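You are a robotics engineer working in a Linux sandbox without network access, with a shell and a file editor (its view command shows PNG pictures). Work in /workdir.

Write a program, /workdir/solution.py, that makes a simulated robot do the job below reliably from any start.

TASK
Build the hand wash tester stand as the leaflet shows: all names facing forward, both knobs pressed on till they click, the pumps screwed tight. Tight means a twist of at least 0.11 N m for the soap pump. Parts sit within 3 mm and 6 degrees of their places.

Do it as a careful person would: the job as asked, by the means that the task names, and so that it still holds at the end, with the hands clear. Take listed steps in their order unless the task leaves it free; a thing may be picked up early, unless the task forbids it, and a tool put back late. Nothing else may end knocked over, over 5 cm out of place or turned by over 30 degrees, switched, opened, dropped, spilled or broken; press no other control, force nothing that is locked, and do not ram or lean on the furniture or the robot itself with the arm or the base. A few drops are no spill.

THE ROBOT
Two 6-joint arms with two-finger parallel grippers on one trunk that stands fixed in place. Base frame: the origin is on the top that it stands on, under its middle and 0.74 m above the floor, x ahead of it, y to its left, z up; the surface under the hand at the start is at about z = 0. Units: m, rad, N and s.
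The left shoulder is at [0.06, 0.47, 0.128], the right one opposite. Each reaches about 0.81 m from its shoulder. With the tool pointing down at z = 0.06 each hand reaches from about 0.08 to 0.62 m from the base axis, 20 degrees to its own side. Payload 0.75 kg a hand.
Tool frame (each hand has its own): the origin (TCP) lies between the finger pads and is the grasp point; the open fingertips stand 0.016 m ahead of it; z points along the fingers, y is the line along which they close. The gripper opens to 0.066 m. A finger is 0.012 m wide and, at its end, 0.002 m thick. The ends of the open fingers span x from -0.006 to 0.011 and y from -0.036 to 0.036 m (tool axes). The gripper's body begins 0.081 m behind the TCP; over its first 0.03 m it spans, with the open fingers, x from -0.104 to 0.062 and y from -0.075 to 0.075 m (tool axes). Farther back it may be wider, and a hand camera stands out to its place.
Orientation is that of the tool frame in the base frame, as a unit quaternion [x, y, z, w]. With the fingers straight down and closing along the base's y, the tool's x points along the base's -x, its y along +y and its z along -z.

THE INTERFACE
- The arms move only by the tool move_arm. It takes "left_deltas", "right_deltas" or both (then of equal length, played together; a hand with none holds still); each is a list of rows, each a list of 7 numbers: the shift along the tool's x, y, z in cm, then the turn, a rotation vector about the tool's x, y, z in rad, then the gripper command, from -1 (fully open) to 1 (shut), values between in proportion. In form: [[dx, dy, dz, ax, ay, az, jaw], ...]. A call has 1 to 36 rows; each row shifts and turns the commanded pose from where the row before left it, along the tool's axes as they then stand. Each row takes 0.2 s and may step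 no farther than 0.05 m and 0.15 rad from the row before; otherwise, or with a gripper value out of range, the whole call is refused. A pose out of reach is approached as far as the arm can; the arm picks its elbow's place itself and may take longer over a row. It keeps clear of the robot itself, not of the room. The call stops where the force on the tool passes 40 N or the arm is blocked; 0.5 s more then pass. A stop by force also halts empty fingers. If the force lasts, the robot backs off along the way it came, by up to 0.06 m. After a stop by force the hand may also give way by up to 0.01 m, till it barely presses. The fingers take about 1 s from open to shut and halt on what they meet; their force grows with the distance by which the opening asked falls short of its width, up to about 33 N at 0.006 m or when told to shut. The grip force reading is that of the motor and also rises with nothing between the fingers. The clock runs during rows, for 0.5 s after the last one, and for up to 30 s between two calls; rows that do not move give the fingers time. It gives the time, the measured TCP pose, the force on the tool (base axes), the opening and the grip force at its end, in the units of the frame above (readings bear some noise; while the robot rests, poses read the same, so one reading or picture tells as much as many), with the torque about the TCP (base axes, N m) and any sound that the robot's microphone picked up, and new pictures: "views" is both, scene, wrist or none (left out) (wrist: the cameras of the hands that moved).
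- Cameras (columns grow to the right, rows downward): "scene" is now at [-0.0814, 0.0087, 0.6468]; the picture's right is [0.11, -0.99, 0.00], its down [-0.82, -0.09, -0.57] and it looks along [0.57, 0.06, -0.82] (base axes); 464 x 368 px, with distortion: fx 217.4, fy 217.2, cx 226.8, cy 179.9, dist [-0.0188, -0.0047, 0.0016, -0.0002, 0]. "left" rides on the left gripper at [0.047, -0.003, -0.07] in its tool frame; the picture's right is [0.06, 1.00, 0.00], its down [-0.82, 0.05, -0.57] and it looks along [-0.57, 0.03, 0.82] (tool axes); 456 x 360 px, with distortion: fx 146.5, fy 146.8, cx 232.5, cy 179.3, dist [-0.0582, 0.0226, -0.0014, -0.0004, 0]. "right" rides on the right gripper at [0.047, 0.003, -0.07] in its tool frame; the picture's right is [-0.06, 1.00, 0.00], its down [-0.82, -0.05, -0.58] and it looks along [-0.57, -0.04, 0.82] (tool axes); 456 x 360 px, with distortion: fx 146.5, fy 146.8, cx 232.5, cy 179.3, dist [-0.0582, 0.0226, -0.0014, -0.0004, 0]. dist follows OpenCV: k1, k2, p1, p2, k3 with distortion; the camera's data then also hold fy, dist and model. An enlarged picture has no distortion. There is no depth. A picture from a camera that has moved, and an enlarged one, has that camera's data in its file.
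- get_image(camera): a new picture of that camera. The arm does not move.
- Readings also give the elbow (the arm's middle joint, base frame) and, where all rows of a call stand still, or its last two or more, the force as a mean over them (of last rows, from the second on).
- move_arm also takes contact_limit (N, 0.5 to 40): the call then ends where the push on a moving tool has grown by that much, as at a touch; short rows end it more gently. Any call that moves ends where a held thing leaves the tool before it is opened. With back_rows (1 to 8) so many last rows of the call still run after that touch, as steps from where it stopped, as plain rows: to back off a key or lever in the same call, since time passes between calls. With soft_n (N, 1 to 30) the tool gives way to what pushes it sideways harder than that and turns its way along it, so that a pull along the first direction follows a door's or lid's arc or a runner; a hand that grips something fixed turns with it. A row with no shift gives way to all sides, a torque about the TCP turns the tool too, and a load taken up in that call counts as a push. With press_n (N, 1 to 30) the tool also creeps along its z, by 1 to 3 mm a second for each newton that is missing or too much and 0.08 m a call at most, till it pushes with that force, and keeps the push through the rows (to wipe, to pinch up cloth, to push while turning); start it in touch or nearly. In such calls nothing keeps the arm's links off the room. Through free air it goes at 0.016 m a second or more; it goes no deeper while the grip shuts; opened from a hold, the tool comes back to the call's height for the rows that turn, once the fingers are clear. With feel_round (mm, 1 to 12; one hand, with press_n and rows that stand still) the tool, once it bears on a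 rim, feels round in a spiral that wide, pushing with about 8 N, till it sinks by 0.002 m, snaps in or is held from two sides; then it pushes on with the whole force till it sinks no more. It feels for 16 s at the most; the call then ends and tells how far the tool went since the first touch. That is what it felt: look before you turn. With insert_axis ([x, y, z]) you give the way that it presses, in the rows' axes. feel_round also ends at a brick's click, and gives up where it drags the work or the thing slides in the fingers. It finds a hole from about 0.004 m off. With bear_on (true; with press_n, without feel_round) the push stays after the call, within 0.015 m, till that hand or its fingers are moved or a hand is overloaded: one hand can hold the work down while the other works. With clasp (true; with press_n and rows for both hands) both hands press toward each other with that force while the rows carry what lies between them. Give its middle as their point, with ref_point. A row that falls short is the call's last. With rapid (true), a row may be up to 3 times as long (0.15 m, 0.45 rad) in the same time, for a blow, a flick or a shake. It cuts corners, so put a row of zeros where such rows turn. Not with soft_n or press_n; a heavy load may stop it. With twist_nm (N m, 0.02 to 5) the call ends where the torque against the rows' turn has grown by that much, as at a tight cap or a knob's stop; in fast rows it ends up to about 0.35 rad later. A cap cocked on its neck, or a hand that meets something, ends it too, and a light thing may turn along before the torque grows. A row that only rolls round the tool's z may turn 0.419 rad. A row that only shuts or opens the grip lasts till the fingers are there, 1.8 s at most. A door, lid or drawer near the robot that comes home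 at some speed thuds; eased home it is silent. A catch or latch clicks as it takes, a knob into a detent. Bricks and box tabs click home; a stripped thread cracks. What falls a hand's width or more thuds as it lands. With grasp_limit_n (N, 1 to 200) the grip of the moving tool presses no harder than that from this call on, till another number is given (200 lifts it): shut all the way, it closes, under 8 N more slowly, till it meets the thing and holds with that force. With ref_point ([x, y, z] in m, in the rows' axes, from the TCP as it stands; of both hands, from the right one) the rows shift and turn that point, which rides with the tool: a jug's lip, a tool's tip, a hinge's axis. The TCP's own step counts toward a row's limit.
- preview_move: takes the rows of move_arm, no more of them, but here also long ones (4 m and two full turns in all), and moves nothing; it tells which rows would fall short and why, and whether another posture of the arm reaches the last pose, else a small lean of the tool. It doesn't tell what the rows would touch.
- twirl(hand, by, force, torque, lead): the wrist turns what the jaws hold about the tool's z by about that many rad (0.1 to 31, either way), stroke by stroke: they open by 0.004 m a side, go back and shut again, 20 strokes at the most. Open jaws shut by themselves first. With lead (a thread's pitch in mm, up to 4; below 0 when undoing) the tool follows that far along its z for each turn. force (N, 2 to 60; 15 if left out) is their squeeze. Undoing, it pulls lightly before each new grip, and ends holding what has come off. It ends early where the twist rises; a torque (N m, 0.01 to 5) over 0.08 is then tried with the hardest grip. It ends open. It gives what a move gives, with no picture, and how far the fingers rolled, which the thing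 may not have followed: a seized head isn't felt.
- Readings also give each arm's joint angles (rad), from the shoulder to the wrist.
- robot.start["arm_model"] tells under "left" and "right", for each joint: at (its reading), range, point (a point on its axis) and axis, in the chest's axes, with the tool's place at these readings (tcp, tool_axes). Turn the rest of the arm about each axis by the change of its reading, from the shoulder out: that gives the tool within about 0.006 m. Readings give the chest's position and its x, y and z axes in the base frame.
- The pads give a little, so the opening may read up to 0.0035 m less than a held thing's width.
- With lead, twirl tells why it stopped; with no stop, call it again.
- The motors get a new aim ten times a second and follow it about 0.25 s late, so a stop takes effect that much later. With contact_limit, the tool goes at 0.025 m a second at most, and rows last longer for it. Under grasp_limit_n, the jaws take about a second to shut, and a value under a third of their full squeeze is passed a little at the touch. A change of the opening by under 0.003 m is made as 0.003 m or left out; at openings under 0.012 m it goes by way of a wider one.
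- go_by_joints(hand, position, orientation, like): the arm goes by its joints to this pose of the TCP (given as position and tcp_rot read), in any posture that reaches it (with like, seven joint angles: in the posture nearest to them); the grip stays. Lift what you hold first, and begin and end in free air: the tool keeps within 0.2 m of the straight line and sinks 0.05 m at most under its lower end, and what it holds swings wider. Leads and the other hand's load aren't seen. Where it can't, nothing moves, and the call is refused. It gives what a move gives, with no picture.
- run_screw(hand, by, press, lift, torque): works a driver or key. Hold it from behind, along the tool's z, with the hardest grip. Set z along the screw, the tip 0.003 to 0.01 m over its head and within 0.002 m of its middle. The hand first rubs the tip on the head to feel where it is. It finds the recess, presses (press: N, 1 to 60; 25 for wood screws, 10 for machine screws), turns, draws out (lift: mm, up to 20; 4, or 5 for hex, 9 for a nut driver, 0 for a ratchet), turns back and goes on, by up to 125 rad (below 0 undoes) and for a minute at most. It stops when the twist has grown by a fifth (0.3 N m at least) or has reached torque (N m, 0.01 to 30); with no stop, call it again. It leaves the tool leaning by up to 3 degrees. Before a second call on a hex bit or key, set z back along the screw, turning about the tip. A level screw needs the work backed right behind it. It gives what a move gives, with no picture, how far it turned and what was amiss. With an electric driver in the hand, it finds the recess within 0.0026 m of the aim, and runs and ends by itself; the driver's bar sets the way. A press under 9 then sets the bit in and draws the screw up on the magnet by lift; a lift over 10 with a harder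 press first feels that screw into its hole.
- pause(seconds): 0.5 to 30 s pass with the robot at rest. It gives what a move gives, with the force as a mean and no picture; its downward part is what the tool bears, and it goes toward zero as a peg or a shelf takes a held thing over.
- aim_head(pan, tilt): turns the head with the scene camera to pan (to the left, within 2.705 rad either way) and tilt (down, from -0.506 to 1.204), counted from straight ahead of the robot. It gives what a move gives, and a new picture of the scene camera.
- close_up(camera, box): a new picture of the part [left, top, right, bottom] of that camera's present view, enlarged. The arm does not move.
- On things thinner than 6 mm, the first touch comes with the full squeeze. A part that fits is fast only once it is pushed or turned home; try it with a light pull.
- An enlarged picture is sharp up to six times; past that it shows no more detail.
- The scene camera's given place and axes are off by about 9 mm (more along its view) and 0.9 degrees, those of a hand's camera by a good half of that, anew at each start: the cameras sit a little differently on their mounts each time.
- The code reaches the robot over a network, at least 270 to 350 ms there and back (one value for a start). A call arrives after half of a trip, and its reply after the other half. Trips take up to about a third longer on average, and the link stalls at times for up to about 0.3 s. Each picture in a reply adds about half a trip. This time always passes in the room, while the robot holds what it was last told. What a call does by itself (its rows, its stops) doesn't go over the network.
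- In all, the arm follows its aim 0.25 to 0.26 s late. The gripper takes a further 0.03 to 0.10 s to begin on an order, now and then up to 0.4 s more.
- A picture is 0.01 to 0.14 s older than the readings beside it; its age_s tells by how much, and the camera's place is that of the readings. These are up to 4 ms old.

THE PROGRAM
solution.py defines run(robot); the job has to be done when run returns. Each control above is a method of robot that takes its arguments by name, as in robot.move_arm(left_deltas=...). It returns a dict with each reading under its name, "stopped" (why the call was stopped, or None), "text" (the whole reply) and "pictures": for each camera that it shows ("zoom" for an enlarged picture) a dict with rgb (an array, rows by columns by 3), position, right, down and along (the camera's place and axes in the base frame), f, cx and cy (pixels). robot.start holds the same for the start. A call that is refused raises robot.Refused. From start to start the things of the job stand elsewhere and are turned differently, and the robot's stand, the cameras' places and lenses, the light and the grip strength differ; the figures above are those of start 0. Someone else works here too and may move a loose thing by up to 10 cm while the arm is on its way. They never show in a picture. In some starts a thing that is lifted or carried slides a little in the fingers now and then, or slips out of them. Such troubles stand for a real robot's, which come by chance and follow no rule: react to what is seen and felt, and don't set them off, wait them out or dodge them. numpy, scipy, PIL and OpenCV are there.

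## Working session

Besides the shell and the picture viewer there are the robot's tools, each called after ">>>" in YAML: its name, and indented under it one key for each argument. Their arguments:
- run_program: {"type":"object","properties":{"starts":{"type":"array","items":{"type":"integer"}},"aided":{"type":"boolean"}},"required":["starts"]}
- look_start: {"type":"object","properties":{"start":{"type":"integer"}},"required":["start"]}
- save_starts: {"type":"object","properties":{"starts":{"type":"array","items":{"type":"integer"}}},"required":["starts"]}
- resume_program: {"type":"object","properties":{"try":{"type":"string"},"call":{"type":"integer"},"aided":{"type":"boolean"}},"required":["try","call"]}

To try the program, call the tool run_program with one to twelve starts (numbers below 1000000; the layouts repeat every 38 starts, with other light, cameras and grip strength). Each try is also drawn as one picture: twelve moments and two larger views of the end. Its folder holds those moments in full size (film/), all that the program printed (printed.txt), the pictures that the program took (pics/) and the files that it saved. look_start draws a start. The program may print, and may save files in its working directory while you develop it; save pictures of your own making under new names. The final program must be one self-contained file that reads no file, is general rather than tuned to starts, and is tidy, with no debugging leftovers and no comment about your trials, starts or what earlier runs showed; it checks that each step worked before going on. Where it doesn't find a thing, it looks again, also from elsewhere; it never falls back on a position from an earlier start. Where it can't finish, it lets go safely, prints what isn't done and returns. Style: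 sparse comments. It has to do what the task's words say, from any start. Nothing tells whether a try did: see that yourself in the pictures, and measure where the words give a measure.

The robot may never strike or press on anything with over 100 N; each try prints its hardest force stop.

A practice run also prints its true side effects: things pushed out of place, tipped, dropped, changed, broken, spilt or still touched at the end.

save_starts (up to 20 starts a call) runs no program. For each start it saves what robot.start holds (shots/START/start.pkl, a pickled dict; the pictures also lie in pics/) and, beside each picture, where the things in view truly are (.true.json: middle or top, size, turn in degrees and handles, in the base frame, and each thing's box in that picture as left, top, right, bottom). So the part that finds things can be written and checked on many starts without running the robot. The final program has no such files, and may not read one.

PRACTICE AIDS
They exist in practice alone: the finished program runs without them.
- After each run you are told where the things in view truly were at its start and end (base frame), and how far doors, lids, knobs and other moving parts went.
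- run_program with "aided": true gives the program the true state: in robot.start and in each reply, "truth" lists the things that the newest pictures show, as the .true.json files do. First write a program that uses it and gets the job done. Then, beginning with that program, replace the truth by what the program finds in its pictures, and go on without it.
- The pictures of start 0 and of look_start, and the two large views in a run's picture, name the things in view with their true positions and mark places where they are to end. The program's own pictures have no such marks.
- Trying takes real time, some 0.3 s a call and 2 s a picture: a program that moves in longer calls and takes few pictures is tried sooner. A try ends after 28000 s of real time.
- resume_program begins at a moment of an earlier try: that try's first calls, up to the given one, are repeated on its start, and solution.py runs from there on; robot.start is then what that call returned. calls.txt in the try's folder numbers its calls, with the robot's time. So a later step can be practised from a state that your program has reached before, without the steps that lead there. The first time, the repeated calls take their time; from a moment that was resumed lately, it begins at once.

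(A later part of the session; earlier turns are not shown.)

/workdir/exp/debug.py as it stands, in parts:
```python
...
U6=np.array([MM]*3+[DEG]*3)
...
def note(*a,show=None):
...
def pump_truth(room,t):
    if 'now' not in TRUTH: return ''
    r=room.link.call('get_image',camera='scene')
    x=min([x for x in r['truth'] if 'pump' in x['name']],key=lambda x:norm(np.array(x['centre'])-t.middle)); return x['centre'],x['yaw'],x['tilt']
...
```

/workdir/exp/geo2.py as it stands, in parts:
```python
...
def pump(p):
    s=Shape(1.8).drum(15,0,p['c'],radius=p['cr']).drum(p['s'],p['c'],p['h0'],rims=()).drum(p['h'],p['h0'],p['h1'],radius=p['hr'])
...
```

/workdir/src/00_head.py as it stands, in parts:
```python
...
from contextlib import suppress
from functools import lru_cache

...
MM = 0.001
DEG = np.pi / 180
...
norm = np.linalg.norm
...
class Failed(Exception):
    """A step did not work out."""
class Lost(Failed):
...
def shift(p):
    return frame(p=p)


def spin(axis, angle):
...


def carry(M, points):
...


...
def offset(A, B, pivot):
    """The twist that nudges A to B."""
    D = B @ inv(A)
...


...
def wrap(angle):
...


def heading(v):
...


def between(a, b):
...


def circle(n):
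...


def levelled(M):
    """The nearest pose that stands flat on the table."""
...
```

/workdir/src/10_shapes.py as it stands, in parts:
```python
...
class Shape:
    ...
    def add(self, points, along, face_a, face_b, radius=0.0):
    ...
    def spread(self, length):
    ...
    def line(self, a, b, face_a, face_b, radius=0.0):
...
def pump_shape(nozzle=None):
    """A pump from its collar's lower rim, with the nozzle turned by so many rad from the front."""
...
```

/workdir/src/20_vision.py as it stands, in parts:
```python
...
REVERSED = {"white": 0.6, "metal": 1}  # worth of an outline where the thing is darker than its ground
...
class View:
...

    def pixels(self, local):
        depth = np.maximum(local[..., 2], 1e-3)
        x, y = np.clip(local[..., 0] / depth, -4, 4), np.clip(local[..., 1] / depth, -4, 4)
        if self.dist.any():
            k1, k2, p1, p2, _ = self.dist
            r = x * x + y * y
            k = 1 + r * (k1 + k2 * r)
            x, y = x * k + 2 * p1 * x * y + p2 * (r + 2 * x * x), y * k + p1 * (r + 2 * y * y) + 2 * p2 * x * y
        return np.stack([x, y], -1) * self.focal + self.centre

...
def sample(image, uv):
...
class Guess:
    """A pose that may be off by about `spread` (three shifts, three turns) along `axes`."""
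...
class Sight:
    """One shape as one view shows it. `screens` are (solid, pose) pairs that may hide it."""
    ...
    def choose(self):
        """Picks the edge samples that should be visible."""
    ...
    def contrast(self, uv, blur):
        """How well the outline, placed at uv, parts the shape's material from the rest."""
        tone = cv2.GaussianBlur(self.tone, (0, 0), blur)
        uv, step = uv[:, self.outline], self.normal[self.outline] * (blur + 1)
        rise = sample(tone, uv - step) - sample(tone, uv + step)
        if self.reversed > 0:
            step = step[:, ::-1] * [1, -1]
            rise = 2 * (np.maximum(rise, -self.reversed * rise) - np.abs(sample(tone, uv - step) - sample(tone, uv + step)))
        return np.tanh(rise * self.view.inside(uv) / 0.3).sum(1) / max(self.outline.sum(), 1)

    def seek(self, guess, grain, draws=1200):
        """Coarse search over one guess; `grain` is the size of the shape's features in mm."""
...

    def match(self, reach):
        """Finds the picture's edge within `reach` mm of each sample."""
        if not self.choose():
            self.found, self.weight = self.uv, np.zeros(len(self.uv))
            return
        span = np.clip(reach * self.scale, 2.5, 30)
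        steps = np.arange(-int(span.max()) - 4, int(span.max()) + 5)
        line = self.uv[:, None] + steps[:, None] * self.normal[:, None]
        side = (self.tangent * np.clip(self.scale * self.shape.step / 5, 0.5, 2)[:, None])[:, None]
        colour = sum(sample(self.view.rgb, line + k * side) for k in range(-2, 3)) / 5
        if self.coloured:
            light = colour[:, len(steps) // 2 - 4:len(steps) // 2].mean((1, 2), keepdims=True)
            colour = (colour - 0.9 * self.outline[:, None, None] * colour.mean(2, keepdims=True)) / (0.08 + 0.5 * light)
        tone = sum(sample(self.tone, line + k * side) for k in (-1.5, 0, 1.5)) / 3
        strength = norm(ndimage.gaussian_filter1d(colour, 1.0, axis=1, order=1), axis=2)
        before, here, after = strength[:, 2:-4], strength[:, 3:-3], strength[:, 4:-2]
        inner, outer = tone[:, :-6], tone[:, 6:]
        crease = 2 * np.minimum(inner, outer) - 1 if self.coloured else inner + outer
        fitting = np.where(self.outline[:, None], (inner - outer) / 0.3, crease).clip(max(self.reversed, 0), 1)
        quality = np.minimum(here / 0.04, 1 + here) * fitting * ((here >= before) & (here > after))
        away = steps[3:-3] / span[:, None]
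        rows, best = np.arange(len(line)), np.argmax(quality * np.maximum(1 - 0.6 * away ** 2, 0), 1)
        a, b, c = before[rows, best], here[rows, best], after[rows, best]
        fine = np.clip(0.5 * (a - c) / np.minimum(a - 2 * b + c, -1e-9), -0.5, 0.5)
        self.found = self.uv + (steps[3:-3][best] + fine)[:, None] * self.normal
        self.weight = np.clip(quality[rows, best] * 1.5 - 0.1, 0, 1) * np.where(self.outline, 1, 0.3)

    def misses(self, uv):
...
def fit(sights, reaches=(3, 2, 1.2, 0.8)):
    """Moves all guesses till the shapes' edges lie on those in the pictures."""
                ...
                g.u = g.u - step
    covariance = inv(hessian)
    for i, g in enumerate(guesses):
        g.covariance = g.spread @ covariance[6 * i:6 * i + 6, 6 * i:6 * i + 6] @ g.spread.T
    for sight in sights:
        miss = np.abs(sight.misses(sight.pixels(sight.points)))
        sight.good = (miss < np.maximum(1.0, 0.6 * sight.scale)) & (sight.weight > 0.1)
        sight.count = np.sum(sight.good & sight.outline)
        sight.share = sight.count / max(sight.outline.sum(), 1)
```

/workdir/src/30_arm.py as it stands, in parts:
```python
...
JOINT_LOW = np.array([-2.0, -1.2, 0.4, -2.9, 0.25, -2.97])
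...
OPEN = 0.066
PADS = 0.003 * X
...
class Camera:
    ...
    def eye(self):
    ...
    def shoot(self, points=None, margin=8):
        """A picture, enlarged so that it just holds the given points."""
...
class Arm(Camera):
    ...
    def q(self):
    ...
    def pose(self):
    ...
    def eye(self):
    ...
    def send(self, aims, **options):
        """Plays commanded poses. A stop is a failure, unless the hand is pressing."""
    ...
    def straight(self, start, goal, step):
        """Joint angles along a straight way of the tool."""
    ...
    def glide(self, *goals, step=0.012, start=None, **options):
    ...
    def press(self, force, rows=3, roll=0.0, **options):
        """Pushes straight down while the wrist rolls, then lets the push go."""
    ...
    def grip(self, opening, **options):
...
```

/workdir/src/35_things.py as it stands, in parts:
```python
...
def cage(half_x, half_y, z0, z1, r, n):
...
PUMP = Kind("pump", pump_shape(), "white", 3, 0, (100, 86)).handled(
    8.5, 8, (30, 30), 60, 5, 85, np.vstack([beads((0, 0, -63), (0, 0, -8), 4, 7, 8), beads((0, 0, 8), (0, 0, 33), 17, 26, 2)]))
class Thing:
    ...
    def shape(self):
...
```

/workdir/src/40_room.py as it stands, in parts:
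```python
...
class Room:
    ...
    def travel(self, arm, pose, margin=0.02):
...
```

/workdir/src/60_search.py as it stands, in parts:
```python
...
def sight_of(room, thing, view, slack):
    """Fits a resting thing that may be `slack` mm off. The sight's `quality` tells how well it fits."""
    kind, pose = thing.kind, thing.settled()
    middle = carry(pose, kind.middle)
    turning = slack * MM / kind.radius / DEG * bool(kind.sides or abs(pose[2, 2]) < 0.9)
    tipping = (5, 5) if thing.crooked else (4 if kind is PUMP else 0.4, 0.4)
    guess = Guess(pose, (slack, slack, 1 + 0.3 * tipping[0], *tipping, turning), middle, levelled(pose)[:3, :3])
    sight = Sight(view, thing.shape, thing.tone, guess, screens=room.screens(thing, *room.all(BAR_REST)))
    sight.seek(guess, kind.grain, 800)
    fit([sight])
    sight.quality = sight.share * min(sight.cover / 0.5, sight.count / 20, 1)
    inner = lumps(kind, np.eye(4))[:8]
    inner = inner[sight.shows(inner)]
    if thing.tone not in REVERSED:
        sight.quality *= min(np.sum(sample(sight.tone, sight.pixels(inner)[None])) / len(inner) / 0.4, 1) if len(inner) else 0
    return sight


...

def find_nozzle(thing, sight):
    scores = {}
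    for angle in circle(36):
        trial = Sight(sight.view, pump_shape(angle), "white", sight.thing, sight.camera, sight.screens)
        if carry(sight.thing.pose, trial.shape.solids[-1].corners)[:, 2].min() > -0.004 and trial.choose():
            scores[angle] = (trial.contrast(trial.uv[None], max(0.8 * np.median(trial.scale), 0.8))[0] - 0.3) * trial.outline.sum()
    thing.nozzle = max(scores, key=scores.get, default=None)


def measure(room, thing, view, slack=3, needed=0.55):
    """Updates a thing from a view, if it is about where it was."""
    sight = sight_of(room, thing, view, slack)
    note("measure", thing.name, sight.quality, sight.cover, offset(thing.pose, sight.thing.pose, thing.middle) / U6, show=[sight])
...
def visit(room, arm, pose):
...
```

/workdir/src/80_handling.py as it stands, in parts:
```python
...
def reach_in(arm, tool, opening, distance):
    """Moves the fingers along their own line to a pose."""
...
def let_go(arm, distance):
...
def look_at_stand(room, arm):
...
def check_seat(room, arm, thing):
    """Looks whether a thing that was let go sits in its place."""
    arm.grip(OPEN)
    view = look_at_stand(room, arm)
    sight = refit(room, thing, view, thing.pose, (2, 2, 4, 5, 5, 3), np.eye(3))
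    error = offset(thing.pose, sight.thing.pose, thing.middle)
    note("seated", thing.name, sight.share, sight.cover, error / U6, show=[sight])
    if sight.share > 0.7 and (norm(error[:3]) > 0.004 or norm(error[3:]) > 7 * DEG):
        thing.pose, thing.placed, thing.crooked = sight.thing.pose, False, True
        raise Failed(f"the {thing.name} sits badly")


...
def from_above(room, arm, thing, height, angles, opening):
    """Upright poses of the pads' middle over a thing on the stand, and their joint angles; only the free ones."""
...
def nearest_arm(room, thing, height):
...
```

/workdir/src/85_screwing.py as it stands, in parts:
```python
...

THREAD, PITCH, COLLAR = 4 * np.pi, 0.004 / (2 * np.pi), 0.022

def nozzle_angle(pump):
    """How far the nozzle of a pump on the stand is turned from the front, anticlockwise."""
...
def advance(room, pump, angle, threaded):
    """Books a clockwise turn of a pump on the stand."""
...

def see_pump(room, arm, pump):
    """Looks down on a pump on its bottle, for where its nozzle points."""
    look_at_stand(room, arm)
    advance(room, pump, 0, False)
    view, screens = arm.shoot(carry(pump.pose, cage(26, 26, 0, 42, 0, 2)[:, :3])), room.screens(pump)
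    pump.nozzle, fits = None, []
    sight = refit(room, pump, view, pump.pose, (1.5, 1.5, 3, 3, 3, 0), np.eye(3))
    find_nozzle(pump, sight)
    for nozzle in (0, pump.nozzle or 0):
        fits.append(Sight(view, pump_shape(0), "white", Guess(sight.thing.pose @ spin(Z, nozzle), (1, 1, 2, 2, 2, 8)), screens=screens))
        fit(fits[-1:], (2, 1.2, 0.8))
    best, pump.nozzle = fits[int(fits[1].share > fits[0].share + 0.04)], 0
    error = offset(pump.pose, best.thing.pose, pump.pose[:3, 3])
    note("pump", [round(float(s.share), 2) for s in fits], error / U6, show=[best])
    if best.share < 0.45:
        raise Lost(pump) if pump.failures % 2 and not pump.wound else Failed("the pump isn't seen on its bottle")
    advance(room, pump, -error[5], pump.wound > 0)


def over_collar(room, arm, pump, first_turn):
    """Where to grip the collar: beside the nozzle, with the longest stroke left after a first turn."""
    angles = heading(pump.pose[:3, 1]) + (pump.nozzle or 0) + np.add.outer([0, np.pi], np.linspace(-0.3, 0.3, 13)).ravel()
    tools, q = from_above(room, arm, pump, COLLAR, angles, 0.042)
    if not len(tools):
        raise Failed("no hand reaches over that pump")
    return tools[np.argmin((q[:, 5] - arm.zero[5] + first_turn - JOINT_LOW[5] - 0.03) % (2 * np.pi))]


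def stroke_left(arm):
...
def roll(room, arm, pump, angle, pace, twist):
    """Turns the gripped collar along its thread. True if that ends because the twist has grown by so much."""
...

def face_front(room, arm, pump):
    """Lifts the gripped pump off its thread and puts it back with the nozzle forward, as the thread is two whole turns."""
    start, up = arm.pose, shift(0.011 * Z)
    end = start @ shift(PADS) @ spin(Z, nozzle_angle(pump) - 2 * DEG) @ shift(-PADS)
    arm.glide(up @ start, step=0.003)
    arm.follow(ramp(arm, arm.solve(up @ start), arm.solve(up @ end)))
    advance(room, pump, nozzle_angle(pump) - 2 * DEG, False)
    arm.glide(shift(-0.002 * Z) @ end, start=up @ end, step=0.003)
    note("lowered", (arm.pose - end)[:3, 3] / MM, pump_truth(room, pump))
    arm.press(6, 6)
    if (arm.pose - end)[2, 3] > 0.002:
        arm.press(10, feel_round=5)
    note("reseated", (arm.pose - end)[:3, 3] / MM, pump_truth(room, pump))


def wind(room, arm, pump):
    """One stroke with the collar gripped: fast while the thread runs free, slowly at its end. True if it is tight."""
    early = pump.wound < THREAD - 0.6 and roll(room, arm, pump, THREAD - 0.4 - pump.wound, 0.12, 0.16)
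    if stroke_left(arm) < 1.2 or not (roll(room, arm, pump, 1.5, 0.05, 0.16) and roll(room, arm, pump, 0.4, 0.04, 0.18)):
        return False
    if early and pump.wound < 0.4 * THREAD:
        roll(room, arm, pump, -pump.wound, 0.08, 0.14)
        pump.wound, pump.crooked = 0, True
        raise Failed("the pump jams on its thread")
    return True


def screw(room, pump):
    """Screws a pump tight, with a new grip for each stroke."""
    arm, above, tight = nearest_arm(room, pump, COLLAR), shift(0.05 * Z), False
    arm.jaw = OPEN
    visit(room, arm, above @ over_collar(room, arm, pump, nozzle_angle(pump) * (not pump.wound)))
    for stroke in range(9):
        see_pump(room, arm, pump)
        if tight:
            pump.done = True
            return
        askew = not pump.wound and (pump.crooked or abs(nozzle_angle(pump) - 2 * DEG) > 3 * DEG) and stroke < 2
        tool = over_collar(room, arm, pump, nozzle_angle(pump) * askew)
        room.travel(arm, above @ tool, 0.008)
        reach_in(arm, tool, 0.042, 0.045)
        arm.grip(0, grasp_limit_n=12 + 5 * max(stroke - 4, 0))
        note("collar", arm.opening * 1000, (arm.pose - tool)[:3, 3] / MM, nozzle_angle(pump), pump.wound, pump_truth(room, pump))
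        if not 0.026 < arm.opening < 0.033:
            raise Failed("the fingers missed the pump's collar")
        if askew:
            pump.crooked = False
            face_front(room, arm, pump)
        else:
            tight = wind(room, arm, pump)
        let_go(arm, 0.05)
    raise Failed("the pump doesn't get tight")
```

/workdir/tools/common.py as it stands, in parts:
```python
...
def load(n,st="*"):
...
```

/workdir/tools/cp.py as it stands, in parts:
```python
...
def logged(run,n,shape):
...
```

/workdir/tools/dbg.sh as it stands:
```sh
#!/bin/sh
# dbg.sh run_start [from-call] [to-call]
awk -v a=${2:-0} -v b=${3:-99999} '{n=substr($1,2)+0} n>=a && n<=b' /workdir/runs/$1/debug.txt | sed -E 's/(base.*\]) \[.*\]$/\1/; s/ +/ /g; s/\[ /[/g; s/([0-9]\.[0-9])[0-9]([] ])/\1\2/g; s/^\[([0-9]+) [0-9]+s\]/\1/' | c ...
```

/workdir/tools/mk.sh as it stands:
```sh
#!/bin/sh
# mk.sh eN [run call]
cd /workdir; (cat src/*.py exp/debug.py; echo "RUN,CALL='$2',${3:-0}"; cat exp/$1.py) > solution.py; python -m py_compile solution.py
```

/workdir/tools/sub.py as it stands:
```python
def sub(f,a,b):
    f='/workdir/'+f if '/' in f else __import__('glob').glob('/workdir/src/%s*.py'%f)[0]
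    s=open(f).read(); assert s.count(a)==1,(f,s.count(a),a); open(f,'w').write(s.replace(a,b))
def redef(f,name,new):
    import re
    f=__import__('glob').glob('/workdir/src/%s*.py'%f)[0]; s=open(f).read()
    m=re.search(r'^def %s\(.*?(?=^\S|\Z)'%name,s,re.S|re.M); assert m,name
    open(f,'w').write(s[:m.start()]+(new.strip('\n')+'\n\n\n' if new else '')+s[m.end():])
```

View /workdir/view/a.png

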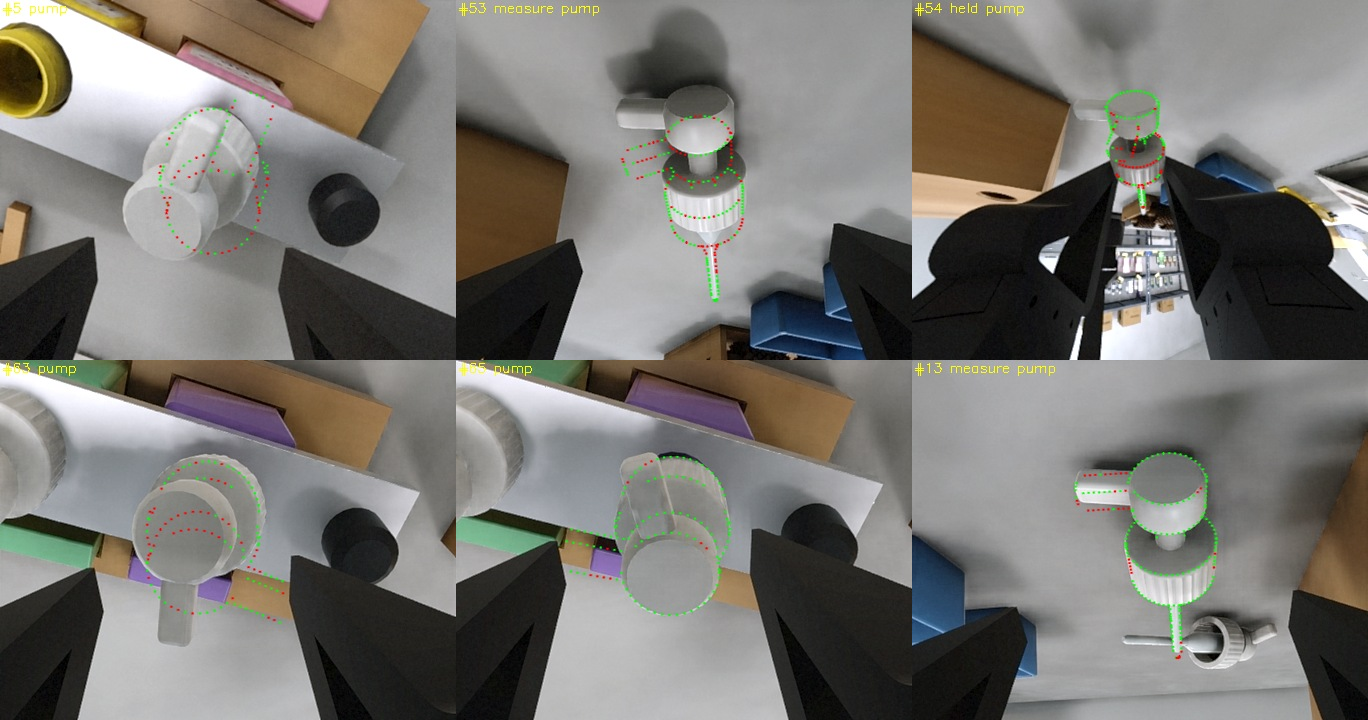

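```bash
cd /workdir; python - <<'E'
exec(open('/workdir/tools/sub.py').read())
sub('20','''        away = steps[3:-3] / span[:, None]
''','''        if self.reversed > 0:
            quality *= self.aligned(line[:, 3:-3])
        away = steps[3:-3] / span[:, None]
''')
sub('20','''    def match(self, reach):''','''    def aligned(self, uv):
        """Whether the picture's edges at uv, a row for each sample, run the way that the shape's do."""
        across, along = (norm(sample(self.view.soft, uv + d[:, None]) - sample(self.view.soft, uv - d[:, None]), axis=2)
                         for d in (self.normal, self.tangent))
        return np.clip(2.5 - 4 * along / (across + 0.01), 0, 1)

    def match(self, reach):''')
sub('20','''    def pixels(self, local):''','''    @cached_property
    def soft(self):
        return cv2.GaussianBlur(self.rgb, (0, 0), 1.2)

    def pixels(self, local):''')
sub('00','import lru_cache','import cached_property, lru_cache')
sub('20','''        sight.share = sight.count / max(sight.outline.sum(), 1)
''','''        sight.share = sight.count / max(sight.outline.sum(), 1)
        sight.score = (sight.count + sight.good.sum()) / max(sight.outline.sum() + len(miss), 1)
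''')
E
cat > /tmp/n.py <<'E'
exec(open('/workdir/tools/cp.py').read())
def multi(view,shape,pose,spread,pivot,axes,screens,n,stop=2):
    rng=np.random.default_rng(0); out=[]
    for k in range(n):
        g=Guess(pose,spread,pivot,axes); g.u+=rng.uniform(-1,1,6)*min(k,1+k/12)
        s=Sight(view,shape,'white',g,screens=screens); fit([s]); out.append(s)
    return out
def nozzles(sight):
    sc=[]
    for a in circle(36):
        t=Sight(sight.view,pump_shape(a),'white',sight.thing,sight.camera,sight.screens)
        if carry(sight.thing.pose,t.shape.solids[-1].corners)[:,2].min()<-.004: sc.append(-99); continue
        t.match(1.2); miss=np.abs(t.misses(t.uv))/np.maximum(1.2*t.scale,1.5)
        w=np.where(t.outline,t.weight,t.weight/.3)*np.clip(1.5-miss,0,1)
        own=t.shape.owner[t.index]==len(t.shape.solids)-1
        sc.append(np.sum((w-.45)*np.where(t.outline,1,.7)))
    return np.array(sc)
ims=[]
for run in ('021_start4','020_start4'):
  for f in sorted(glob.glob('/workdir/runs/%s/fits/*.pkl'%run)):
    d=pickle.load(open(f,'rb')); n=int(f[-7:-4])
    if not(d['a'][0]=='pump' or d['a'][0]=='measure' and d['a'][1]=='pump'): continue
    s=logged(run,n,pump_shape()); P=s.thing.start; t0=time.process_time()
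    if d['a'][0]=='pump': F=multi(s.view,pump_shape(),P,(1.5,1.5,3,8,8,0),P[:3,3],np.eye(3),s.screens,16)
    else: F=multi(s.view,pump_shape(),P,(4,4,2,4,.4,4),carry(P,PUMP.middle),levelled(P)[:3,:3],s.screens,16)
    b=max(F,key=lambda s:s.score); sc=nozzles(b); k=sc.argmax(); far=np.abs(wrap(circle(36)-circle(36)[k]))>.5
    x=min([x for x in d['truth'] if 'pump' in x['name']],key=lambda x:norm(x['centre']-carry(P,PUMP.middle)))
    err=wrap(heading((b.thing.pose@spin(Z,circle(36)[k]))[:3,0])-x['yaw']*DEG)/DEG
    if d['a'][0]!='pump' or abs(err)>6 or b.score<.7 or F[0].score<b.score-.05 or sc[k]-sc[far].max()<8: print(run[:3],n,d['a'][0],'first %.2f/%.2f best %.2f/%.2f'%(F[0].share,F[0].score,b.share,b.score),(offset(P,b.thing.pose,P[:3,3])/U6).round(0),'noz err %.0f margin %.1f'%(err,sc[k]-sc[far].max()),x['tilt'],'%.1fs'%(time.process_time()-t0))
E
python /tmp/n.py
```

```text
021 5 pump first 0.37/0.36 best 0.92/0.86 [-0. -1.  2. 11. 11. -0.] noz err 3 margin 10.1 17 0.6s
021 11 pump first 0.83/0.77 best 0.86/0.83 [0. 0. 0. 0. 0. 0.] noz err 0 margin 12.5 0 0.6s
021 13 measure first 0.86/0.84 best 0.92/0.90 [ 0.  3.  3. -0. -1. -1.] noz err 1 margin 17.1 100 0.5s
021 25 pump first 0.91/0.85 best 0.91/0.86 [-0. -0.  0. -0.  0. -0.] noz err -4 margin 2.9 0 0.6s
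021 31 measure first 0.89/0.87 best 0.89/0.87 [ 1.  1.  1. -0. -1. -0.] noz err 1 margin 14.7 100 0.6s
021 43 pump first 0.77/0.78 best 0.85/0.85 [ 0. -0. -1. -0. -1.  0.] noz err -4 margin 1.1 0 0.6s
021 49 pump first 0.84/0.81 best 0.89/0.86 [ 0. -0. -0. -0. -0. -0.] noz err 3 margin 6.0 0 0.6s
021 53 measure first 0.65/0.66 best 0.79/0.78 [ 0.  3.  4. -0.  0. -0.] noz err 3 margin 15.6 100 0.6s
021 61 pump first 0.90/0.84 best 0.88/0.84 [-0. -0. -1.  0. -0.  0.] noz err 3 margin 7.7 0 0.6s
021 63 pump first 0.47/0.42 best 0.89/0.91 [ 1.  1.  2. -7.  9.  0.] noz err -0 margin 7.1 16 0.6s
021 65 pump first 0.87/0.86 best 0.88/0.86 [-0. -0. -0. -0.  0.  0.] noz err 2 margin 7.8 0 0.6s
021 68 pump first 0.92/0.88 best 0.92/0.88 [ 0.  0. -1. -0. -1. -0.] noz err -6 margin 2.4 0 0.6s
021 70 pump first 0.89/0.87 best 0.97/0.94 [-0. -0. -1. -1. -0. -0.] noz err -2 margin 2.5 0 0.6s
020 11 pump first 0.86/0.82 best 0.86/0.82 [-0.  1.  0.  1.  0. -0.] noz err 5 margin 7.3 0 0.6s
020 13 measure first 0.89/0.86 best 0.89/0.87 [ 0.  3.  3. -0. -1. -1.] noz err 1 margin 17.6 100 0.6s
020 23 pump first 0.43/0.44 best 0.81/0.76 [ 3.  1.  0. -1.  8. -0.] noz err -3 margin 9.2 0 0.6s
020 25 pump first 0.88/0.84 best 0.94/0.86 [ 0. -0.  1.  2.  1.  0.] noz err -5 margin 3.2 0 0.6s
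```

```bash
cd /workdir; python - <<'E'
exec(open('/workdir/tools/sub.py').read())
s=open('/workdir/src/20_vision.py').read().rstrip('\n')+'''


def fit_from_many(sight, tries=16):
    """The best of several fits: from the sight's guess as it stands, then from others within its spread."""
    rng, fits = np.random.default_rng(0), []
    for k in range(tries):
        trial = copy(sight)
        trial.thing = copy(sight.thing)
        if k:
            trial.thing.u = rng.uniform(-1, 1, 6) * min(k - 1, 1 + k / tries)
        fit([trial])
        fits.append(trial)
        if trial.score > 0.86:
            break
    return max(fits, key=lambda trial: trial.score - 0.006 * np.sum(trial.thing.u ** 2))


'''
open('/workdir/src/20_vision.py','w').write(s)
sub('00','from functools','from copy import copy\nfrom functools')
sub('60','''    sight.seek(guess, kind.grain, 800)
    fit([sight])
    sight.quality''','''    sight.seek(guess, kind.grain, 800)
    sight = fit_from_many(sight, 16 if thing.tone in REVERSED else 2)
    sight.quality''')
redef('60','find_nozzle','''
def find_nozzle(thing, sight):
    scores = {}
    for angle in circle(36):
        trial = Sight(sight.view, pump_shape(angle), "white", sight.thing, sight.camera, sight.screens)
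        if carry(sight.thing.pose, trial.shape.solids[-1].corners)[:, 2].min() > -0.004 and trial.choose():
            trial.match(1.2)
            close = np.clip(1.5 - np.abs(trial.misses(trial.uv)) / np.maximum(1.2 * trial.scale, 1.5), 0, 1)
            scores[angle] = np.sum(np.where(trial.outline, trial.weight * close - 0.45, 2.3 * trial.weight * close - 0.3))
            scores[angle] += 2 * (angle == thing.nozzle)
    thing.nozzle = max(scores, key=scores.get, default=None)
''')
redef('80','refit','''
def refit(room, thing, view, pose, spread, axes=np.eye(3)):
    """Fits a thing that most likely is at `pose`, but may have got off by about `spread`."""
    still, moved = (Sight(view, thing.shape, thing.tone, Guess(pose, s, carry(pose, thing.kind.hold), axes), screens=room.screens(thing))
                    for s in (np.minimum(spread, (1, 1, 1, 0.3, 0.3, 0.3)), spread))
    fit([still], (1.5, 1, 0.8))
    moved = fit_from_many(moved, 1 if still.share > 0.8 else 16)
    return moved if moved.share > max(still.share + 0.12, 0.65) and moved.count > 12 else still
''')
sub('80','(2, 2, 4, 5, 5, 3), np.eye(3))','(2, 2, 4, 5, 5, 3))')
redef('85','see_pump','''
def see_pump(room, arm, pump):
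    """Looks down on a pump on its bottle: where its nozzle points, and whether it sits straight."""
    look_at_stand(room, arm)
    advance(room, pump, 0, False)
    view, screens = arm.shoot(carry(pump.pose, cage(26, 26, 0, 42, 0, 2)[:, :3])), room.screens(pump)
    tipping = 1 if pump.wound > 5 else 8
    body = fit_from_many(Sight(view, PUMP.shape, "white", Guess(pump.pose, (1.5, 1.5, 3, tipping, tipping, 0)), screens=screens))
    find_nozzle(pump, body)
    whole = Sight(view, pump_shape(0), "white", Guess(body.thing.pose @ spin(Z, pump.nozzle or 0), (1, 1, 1, 1, 1, 8)), screens=screens)
    fit([whole], (2, 1.2, 0.8))
    error, pump.nozzle = offset(pump.pose, whole.thing.pose, pump.pose[:3, 3]), 0
    note("pump", body.share, whole.share, error / U6, show=[whole])
    if whole.share < 0.45:
        raise Lost(pump) if pump.failures % 2 and not pump.wound else Failed("the pump isn't seen on its bottle")
    pump.crooked = between(whole.thing.pose[:3, 2], Z) > 6 * DEG
    advance(room, pump, -error[5], pump.wound > 0)
''')
redef('85','face_front','''
def face_front(room, arm, pump):
    """Lifts the gripped pump just off its thread and turns the nozzle forward, where two whole turns will leave it."""
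    start, angle = arm.pose, nozzle_angle(pump)
    for lift in np.arange(2, 9) * MM:
        arm.glide(shift(lift * Z) @ start)
        note("lifted", lift / MM, (arm.pose - start)[:3, 3] / MM, pump_truth(room, pump))
        if (arm.pose - start)[2, 3] > 0.0018:
            break
    angle = min(wrap(arm.q[5] - arm.zero[5] + angle) - arm.q[5] + arm.zero[5], stroke_left(arm))
    angles = np.linspace(0, angle, int(abs(angle) / 0.14) + 3)[1:]
    arm.send(arm.aim @ shift(PADS) @ spin(Z, angles) @ shift(-PADS), twist_nm=0.16)
    advance(room, pump, angle, False)
    note("turned", (arm.pose - start)[:3, 3] / MM, pump_truth(room, pump))
    arm.press(4, 8)
    note("reseated", (arm.pose - start)[:3, 3] / MM, pump_truth(room, pump))
''')
sub('85','abs(nozzle_angle(pump) - 2 * DEG) > 3 * DEG) and stroke < 2','abs(nozzle_angle(pump)) > 4 * DEG) and stroke < 3')
sub('85','grasp_limit_n=12 + 5 * max(stroke - 4, 0))','grasp_limit_n=200 if askew else 15 + 4 * max(stroke - 6, 0))')
sub('85','range(9)','range(11)')
sub('85','0.4, 0.04, 0.18','0.3, 0.04, 0.16')
E
tools/mk.sh res 020_start4 358
```

```text
(no output)
```

>>> resume_program:
  try: "020_start4"
  call: 358
  aided: true

```text
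start 4: the program ran to its end; ended at 1760 s after 331 calls; force stops 0; side effects: none; picture: runs/022_start4/film.png
truly, at the start (base frame, m): tester base middle [0.319, 0.011, 0.048], turned -86.0 degrees; pink tester bottle middle [0.506, 0.274, 0.047], turned -123.0 degrees; pink scent tile middle [0.277, 0.234, 0.015], turned -164.0 degrees; yellow tester bottle middle [0.583, 0.388, 0.047], turned 126.0 degrees; yellow scent tile middle [0.134, 0.235, 0.015], turned -175.0 degrees; green tester bottle middle [0.358, 0.386, 0.047], turned -39.0 degrees; green scent tile middle [0.131, 0.134, 0.015], turned -101.0 degrees; purple tester bottle middle [0.395, 0.225, 0.047], turned -23.0 degrees; purple scent tile middle [0.115, 0.024, 0.015], turned 142.0 degrees; locking bar middle [0.447, -0.029, 0.015], turned -86.0 degrees; soap pump middle [0.453, -0.367, 0.019], turned 77.0 degrees; soap pump middle [0.217, -0.097, 0.019], turned -55.0 degrees; soap pump middle [0.229, -0.252, 0.019], turned -143.0 degrees; soap pump middle [0.385, -0.38, 0.019], turned -143.0 degrees; locking knob middle [0.202, 0.046, 0.009], turned 50.0 degrees; locking knob middle [0.189, -0.194, 0.009], turned 79.0 degrees
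truly, at the end (base frame, m): tester base middle [0.319, 0.009, 0.048], turned -87.0 degrees; pink tester bottle middle [0.33, 0.1, 0.055], turned -87.0 degrees; pink scent tile middle [0.279, 0.097, 0.031], turned -87.0 degrees; yellow tester bottle middle [0.334, 0.04, 0.055], turned -87.0 degrees; yellow scent tile middle [0.283, 0.037, 0.031], turned -87.0 degrees; green tester bottle middle [0.337, -0.02, 0.055], turned -87.0 degrees; green scent tile middle [0.286, -0.023, 0.031], turned -86.0 degrees; purple tester bottle middle [0.34, -0.08, 0.055], turned -87.0 degrees; purple scent tile middle [0.29, -0.082, 0.031], turned -87.0 degrees; locking bar middle [0.335, 0.01, 0.082], turned -87.0 degrees; soap pump middle [0.335, -0.079, 0.077], turned -96.0 degrees; soap pump middle [0.325, 0.101, 0.077], turned -97.0 degrees; soap pump middle [0.331, -0.019, 0.077], turned -94.0 degrees; soap pump middle [0.328, 0.041, 0.077], turned -101.0 degrees; locking knob middle [0.343, -0.126, 0.095], turned 163.0 degrees; locking knob middle [0.328, 0.146, 0.095], turned 15.0 degrees
```

```bash
cd /workdir; tools/dbg.sh 022_start4 | grep -E -e 'lifted|turned|reseated|FAIL|END|measure|held' | head -70;  tools/dbg.sh 022_start4 | grep -E -e 'rolled 0\.' | cut -c1-90
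```

```text
370 lifted 2.0 [-0.1 0.3 0.5] ([0.328, 0.106, 0.085], -155.0, 1)
372 lifted 3.0 [0.9 -0.7 3.6 ] ([0.329, 0.105, 0.089], -155.0, 1)
374 turned [2.0 2.6 1.3] ([0.325, 0.097, 0.086], -87.0, 1)
377 reseated [2.1 2.9 0.5 ] ([0.325, 0.097, 0.085], -87.0, 1)
430#13 measure pump 0.795 1.0 [1.0 2.5 3.3 -0.0 -1.3 -0.6]
435#14 held pump 0.709 56 [-1.1 0.0 -0.3 0.0 0.0 -0.0]
437#15 held pump 0.775 62 [0.0 -0.0 -0.0 0.0 0.0 -0.0]
439#17 held pump 0.847 61 [0.0 0.0 -0.1 0.0 0.0 -0.0]
456 lifted 2.0 [-0.8 0.5 1.6] ([0.334, 0.046, 0.087], 174.0, 1)
458 lifted 3.0 [1. -0.5 3.6] ([0.336, 0.045, 0.088], 174.0, 1)
460 turned [2.7 3.1 1.2] ([0.328, 0.037, 0.086], -88.0, 1)
463 reseated [3.2 3.5 0.5] ([0.329, 0.037, 0.085], -88.0, 2)
516#31 measure pump 0.773 1.0 [1.7 0.5 1.1 -0.2 -2.9 -0.0]
521#32 held pump 0.773 58 [-1.0 -0.1 -0.1 0.4 1.9 -0.4]
523#33 held pump 0.763 58 [0.1 0.1 0.0 0.0 0.0 -0.0]
525#35 held pump 0.9 63 [0.1 0.1 -0.3 0.0 -0.0 -0.0]
542 lifted 2.0 [-0.5 -0.6 0.5] ([0.336, -0.015, 0.086], 173.0, 1)
544 lifted 3.0 [-0.1 -0.1 3.1 ] ([0.336, -0.014, 0.088], 173.0, 1)
546 turned [-1.7 -3.0 0.3] ([0.328, -0.022, 0.086], -87.0, 2)
549 reseated [-0.4 -3.0 -0.1] ([0.33, -0.022, 0.085], -87.0, 2)
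602#49 measure pump 0.712 1.0 [0.1 2.9 3.8 0.0 -0.0 -0.1]
607#50 held pump 0.848 84 [-0.5 0.0 -0.1 0.0 0.0 -0.0]
610#51 held pump 0.717 71 [-0.0 -0.0 0.0 0.0 0.0 -0.0]
612#53 held pump 0.753 61 [0.0 0.1 -0.0 0. -0.0 -0.0]
629 lifted 2.0 [-0.4 -0.1 0.2] ([0.341, -0.075, 0.085], 173.0, 0)
631 lifted 3.0 [-0.7 -0.9 1.5] ([0.341, -0.075, 0.087], 173.0, 0)
633 lifted 4.0 [-1.2 -1.4 2.5] ([0.34, -0.076, 0.087], 173.0, 1)
635 turned [-2.2 -3.2 -0.0] ([0.335, -0.081, 0.085], -88.0, 1)
638 reseated [-2.0 -2.7 -0.2] ([0.336, -0.079, 0.085], -88.0, 0)
689 END real 810.023 cpu 37.809
419 rolled 0.558 12.708 [-1.9 -1.8 0.5] -0.0 ([0.325, 0.099, 0.077], -96.0, 1)
422 rolled 0.033 12.741 [-2.0 -2.0 0.4] 0.0 ([0.325, 0.099, 0.077], -97.0, 1)
505 rolled 0.695 12.839 [1.1 -1.1 -0.2] -0.0 ([0.328, 0.039, 0.077], -100.0, 1)
508 rolled 0.043 12.883 [1.2 -1.0 -0.4] -0.0 ([0.328, 0.039, 0.077], -101.0, 1)
588 rolled 0.869 12.153 [1.1 2.0 2.2 ] 0.0 ([0.332, -0.023, 0.077], -62.0, 0)
591 rolled 0.5 12.703 [3.5 1.5 2.7] 0.0 ([0.332, -0.02, 0.077], -93.0, 1)
594 rolled 0.053 12.757 [3.8 1.3 2.8] -0.0 ([0.332, -0.02, 0.077], -95.0, 1)
677 rolled 0.802 12.159 [0.7 2.1 -0.7] 0.0 ([0.335, -0.081, 0.077], -64.0, 0)
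680 rolled 0.572 12.731 [2.6 0.9 -0.5] 0.0 ([0.336, -0.079, 0.077], -96.0, 1)
683 rolled 0.048 12.779 [3.2 0.8 -0.4] 0.0 ([0.336, -0.079, 0.077], -97.0, 1)
```

```bash
cd /workdir; python - <<'E'
exec(open('/workdir/tools/sub.py').read())
redef('85','face_front','''
def turn_back(room, arm, pump, angle):
    """Lifts the gripped pump just off its thread and turns it anticlockwise, as far as the wrist can."""
    start, angle = arm.pose, min(angle, arm.q[5] - arm.zero[5] - JOINT_LOW[5])
    parts = int(angle / 1.8) + 1
    for _ in range(parts):
        here = shift(carry(start, PADS) - carry(arm.pose, PADS)) @ arm.pose
        for lift in np.arange(2, 9) * MM:
            if (arm.pose - start)[2, 3] < 0.0018:
                arm.glide(shift(lift * Z) @ here)
        arm.send(arm.aim @ shift(PADS) @ spin(Z, np.linspace(0, -angle / parts, 14)[1:]) @ shift(-PADS), twist_nm=0.16)
        advance(room, pump, -angle / parts, False)
        note("turned", angle, (carry(arm.pose, PADS) - carry(start, PADS)) / MM)
    arm.press(4, 8)
''')
redef('85','over_collar','''
def over_collar(room, arm, pump, backward):
    """Where to grip the collar: beside the nozzle, and so that the wrist has the longest stroke."""
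    angles = heading(pump.pose[:3, 1]) + (pump.nozzle or 0) + np.add.outer([0, np.pi], np.linspace(-0.3, 0.3, 13)).ravel()
    tools, q = from_above(room, arm, pump, COLLAR, angles, 0.042)
    if not len(tools):
        raise Failed("no hand reaches over that pump")
    return tools[np.argmax(q[:, 5]) if backward else np.argmin(q[:, 5])]
''')
redef('85','screw','''
def screw(room, pump):
    """Screws a pump tight, with a new grip for each stroke. It starts facing forward, so it ends that way too."""
    arm, above, tight, lead = nearest_arm(room, pump, COLLAR), shift(0.05 * Z), False, 0
    arm.jaw = OPEN
    visit(room, arm, above @ over_collar(room, arm, pump, not pump.wound))
    for stroke in range(11):
        see_pump(room, arm, pump)
        if tight:
            pump.done = True
            return
        askew = abs(nozzle_angle(pump) - lead) > 5 * DEG + lead / 2
        backward = not pump.wound and (askew or pump.crooked) and stroke < 4
        tool = over_collar(room, arm, pump, backward)
        room.travel(arm, above @ tool, 0.008)
        reach_in(arm, tool, 0.042, 0.045)
        arm.grip(0, grasp_limit_n=200 if backward else 14 + 4 * max(stroke - 6, 0))
        note("collar", arm.opening * 1000, (arm.pose - tool)[:3, 3] / MM, nozzle_angle(pump), pump.wound)
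        if not 0.026 < arm.opening < 0.033:
            raise Failed("the fingers missed the pump's collar")
        if backward:
            lead = THREAD_LEAD
            turn_back(room, arm, pump, askew * ((lead - nozzle_angle(pump)) % (2 * np.pi)))
        else:
            tight = wind(room, arm, pump)
        let_go(arm, 0.05)
    raise Failed("the pump doesn't get tight")
''')
sub('85','THREAD, PITCH, COLLAR = 4 * np.pi, 0.004 / (2 * np.pi), 0.022','THREAD, THREAD_LEAD, PITCH, COLLAR = 4 * np.pi, 8 * DEG, 0.004 / (2 * np.pi), 0.022')
sub('85',', pump_truth(room, pump))',')')
sub('85','THREAD - 0.6 and roll(room, arm, pump, THREAD - 0.4 - pump.wound','THREAD - 0.45 and roll(room, arm, pump, THREAD - 0.3 - pump.wound')
sub('85','stroke_left(arm) < 1.2 or not (roll(room, arm, pump, 1.5, 0.05, 0.16) and roll(room, arm, pump, 0.3, 0.04, 0.16))','stroke_left(arm) < 0.9 or not (roll(room, arm, pump, 1.2, 0.037, 0.16) and roll(room, arm, pump, 0.3, 0.037, 0.16))')
E
tools/mk.sh full
```

```text
(no output)
```

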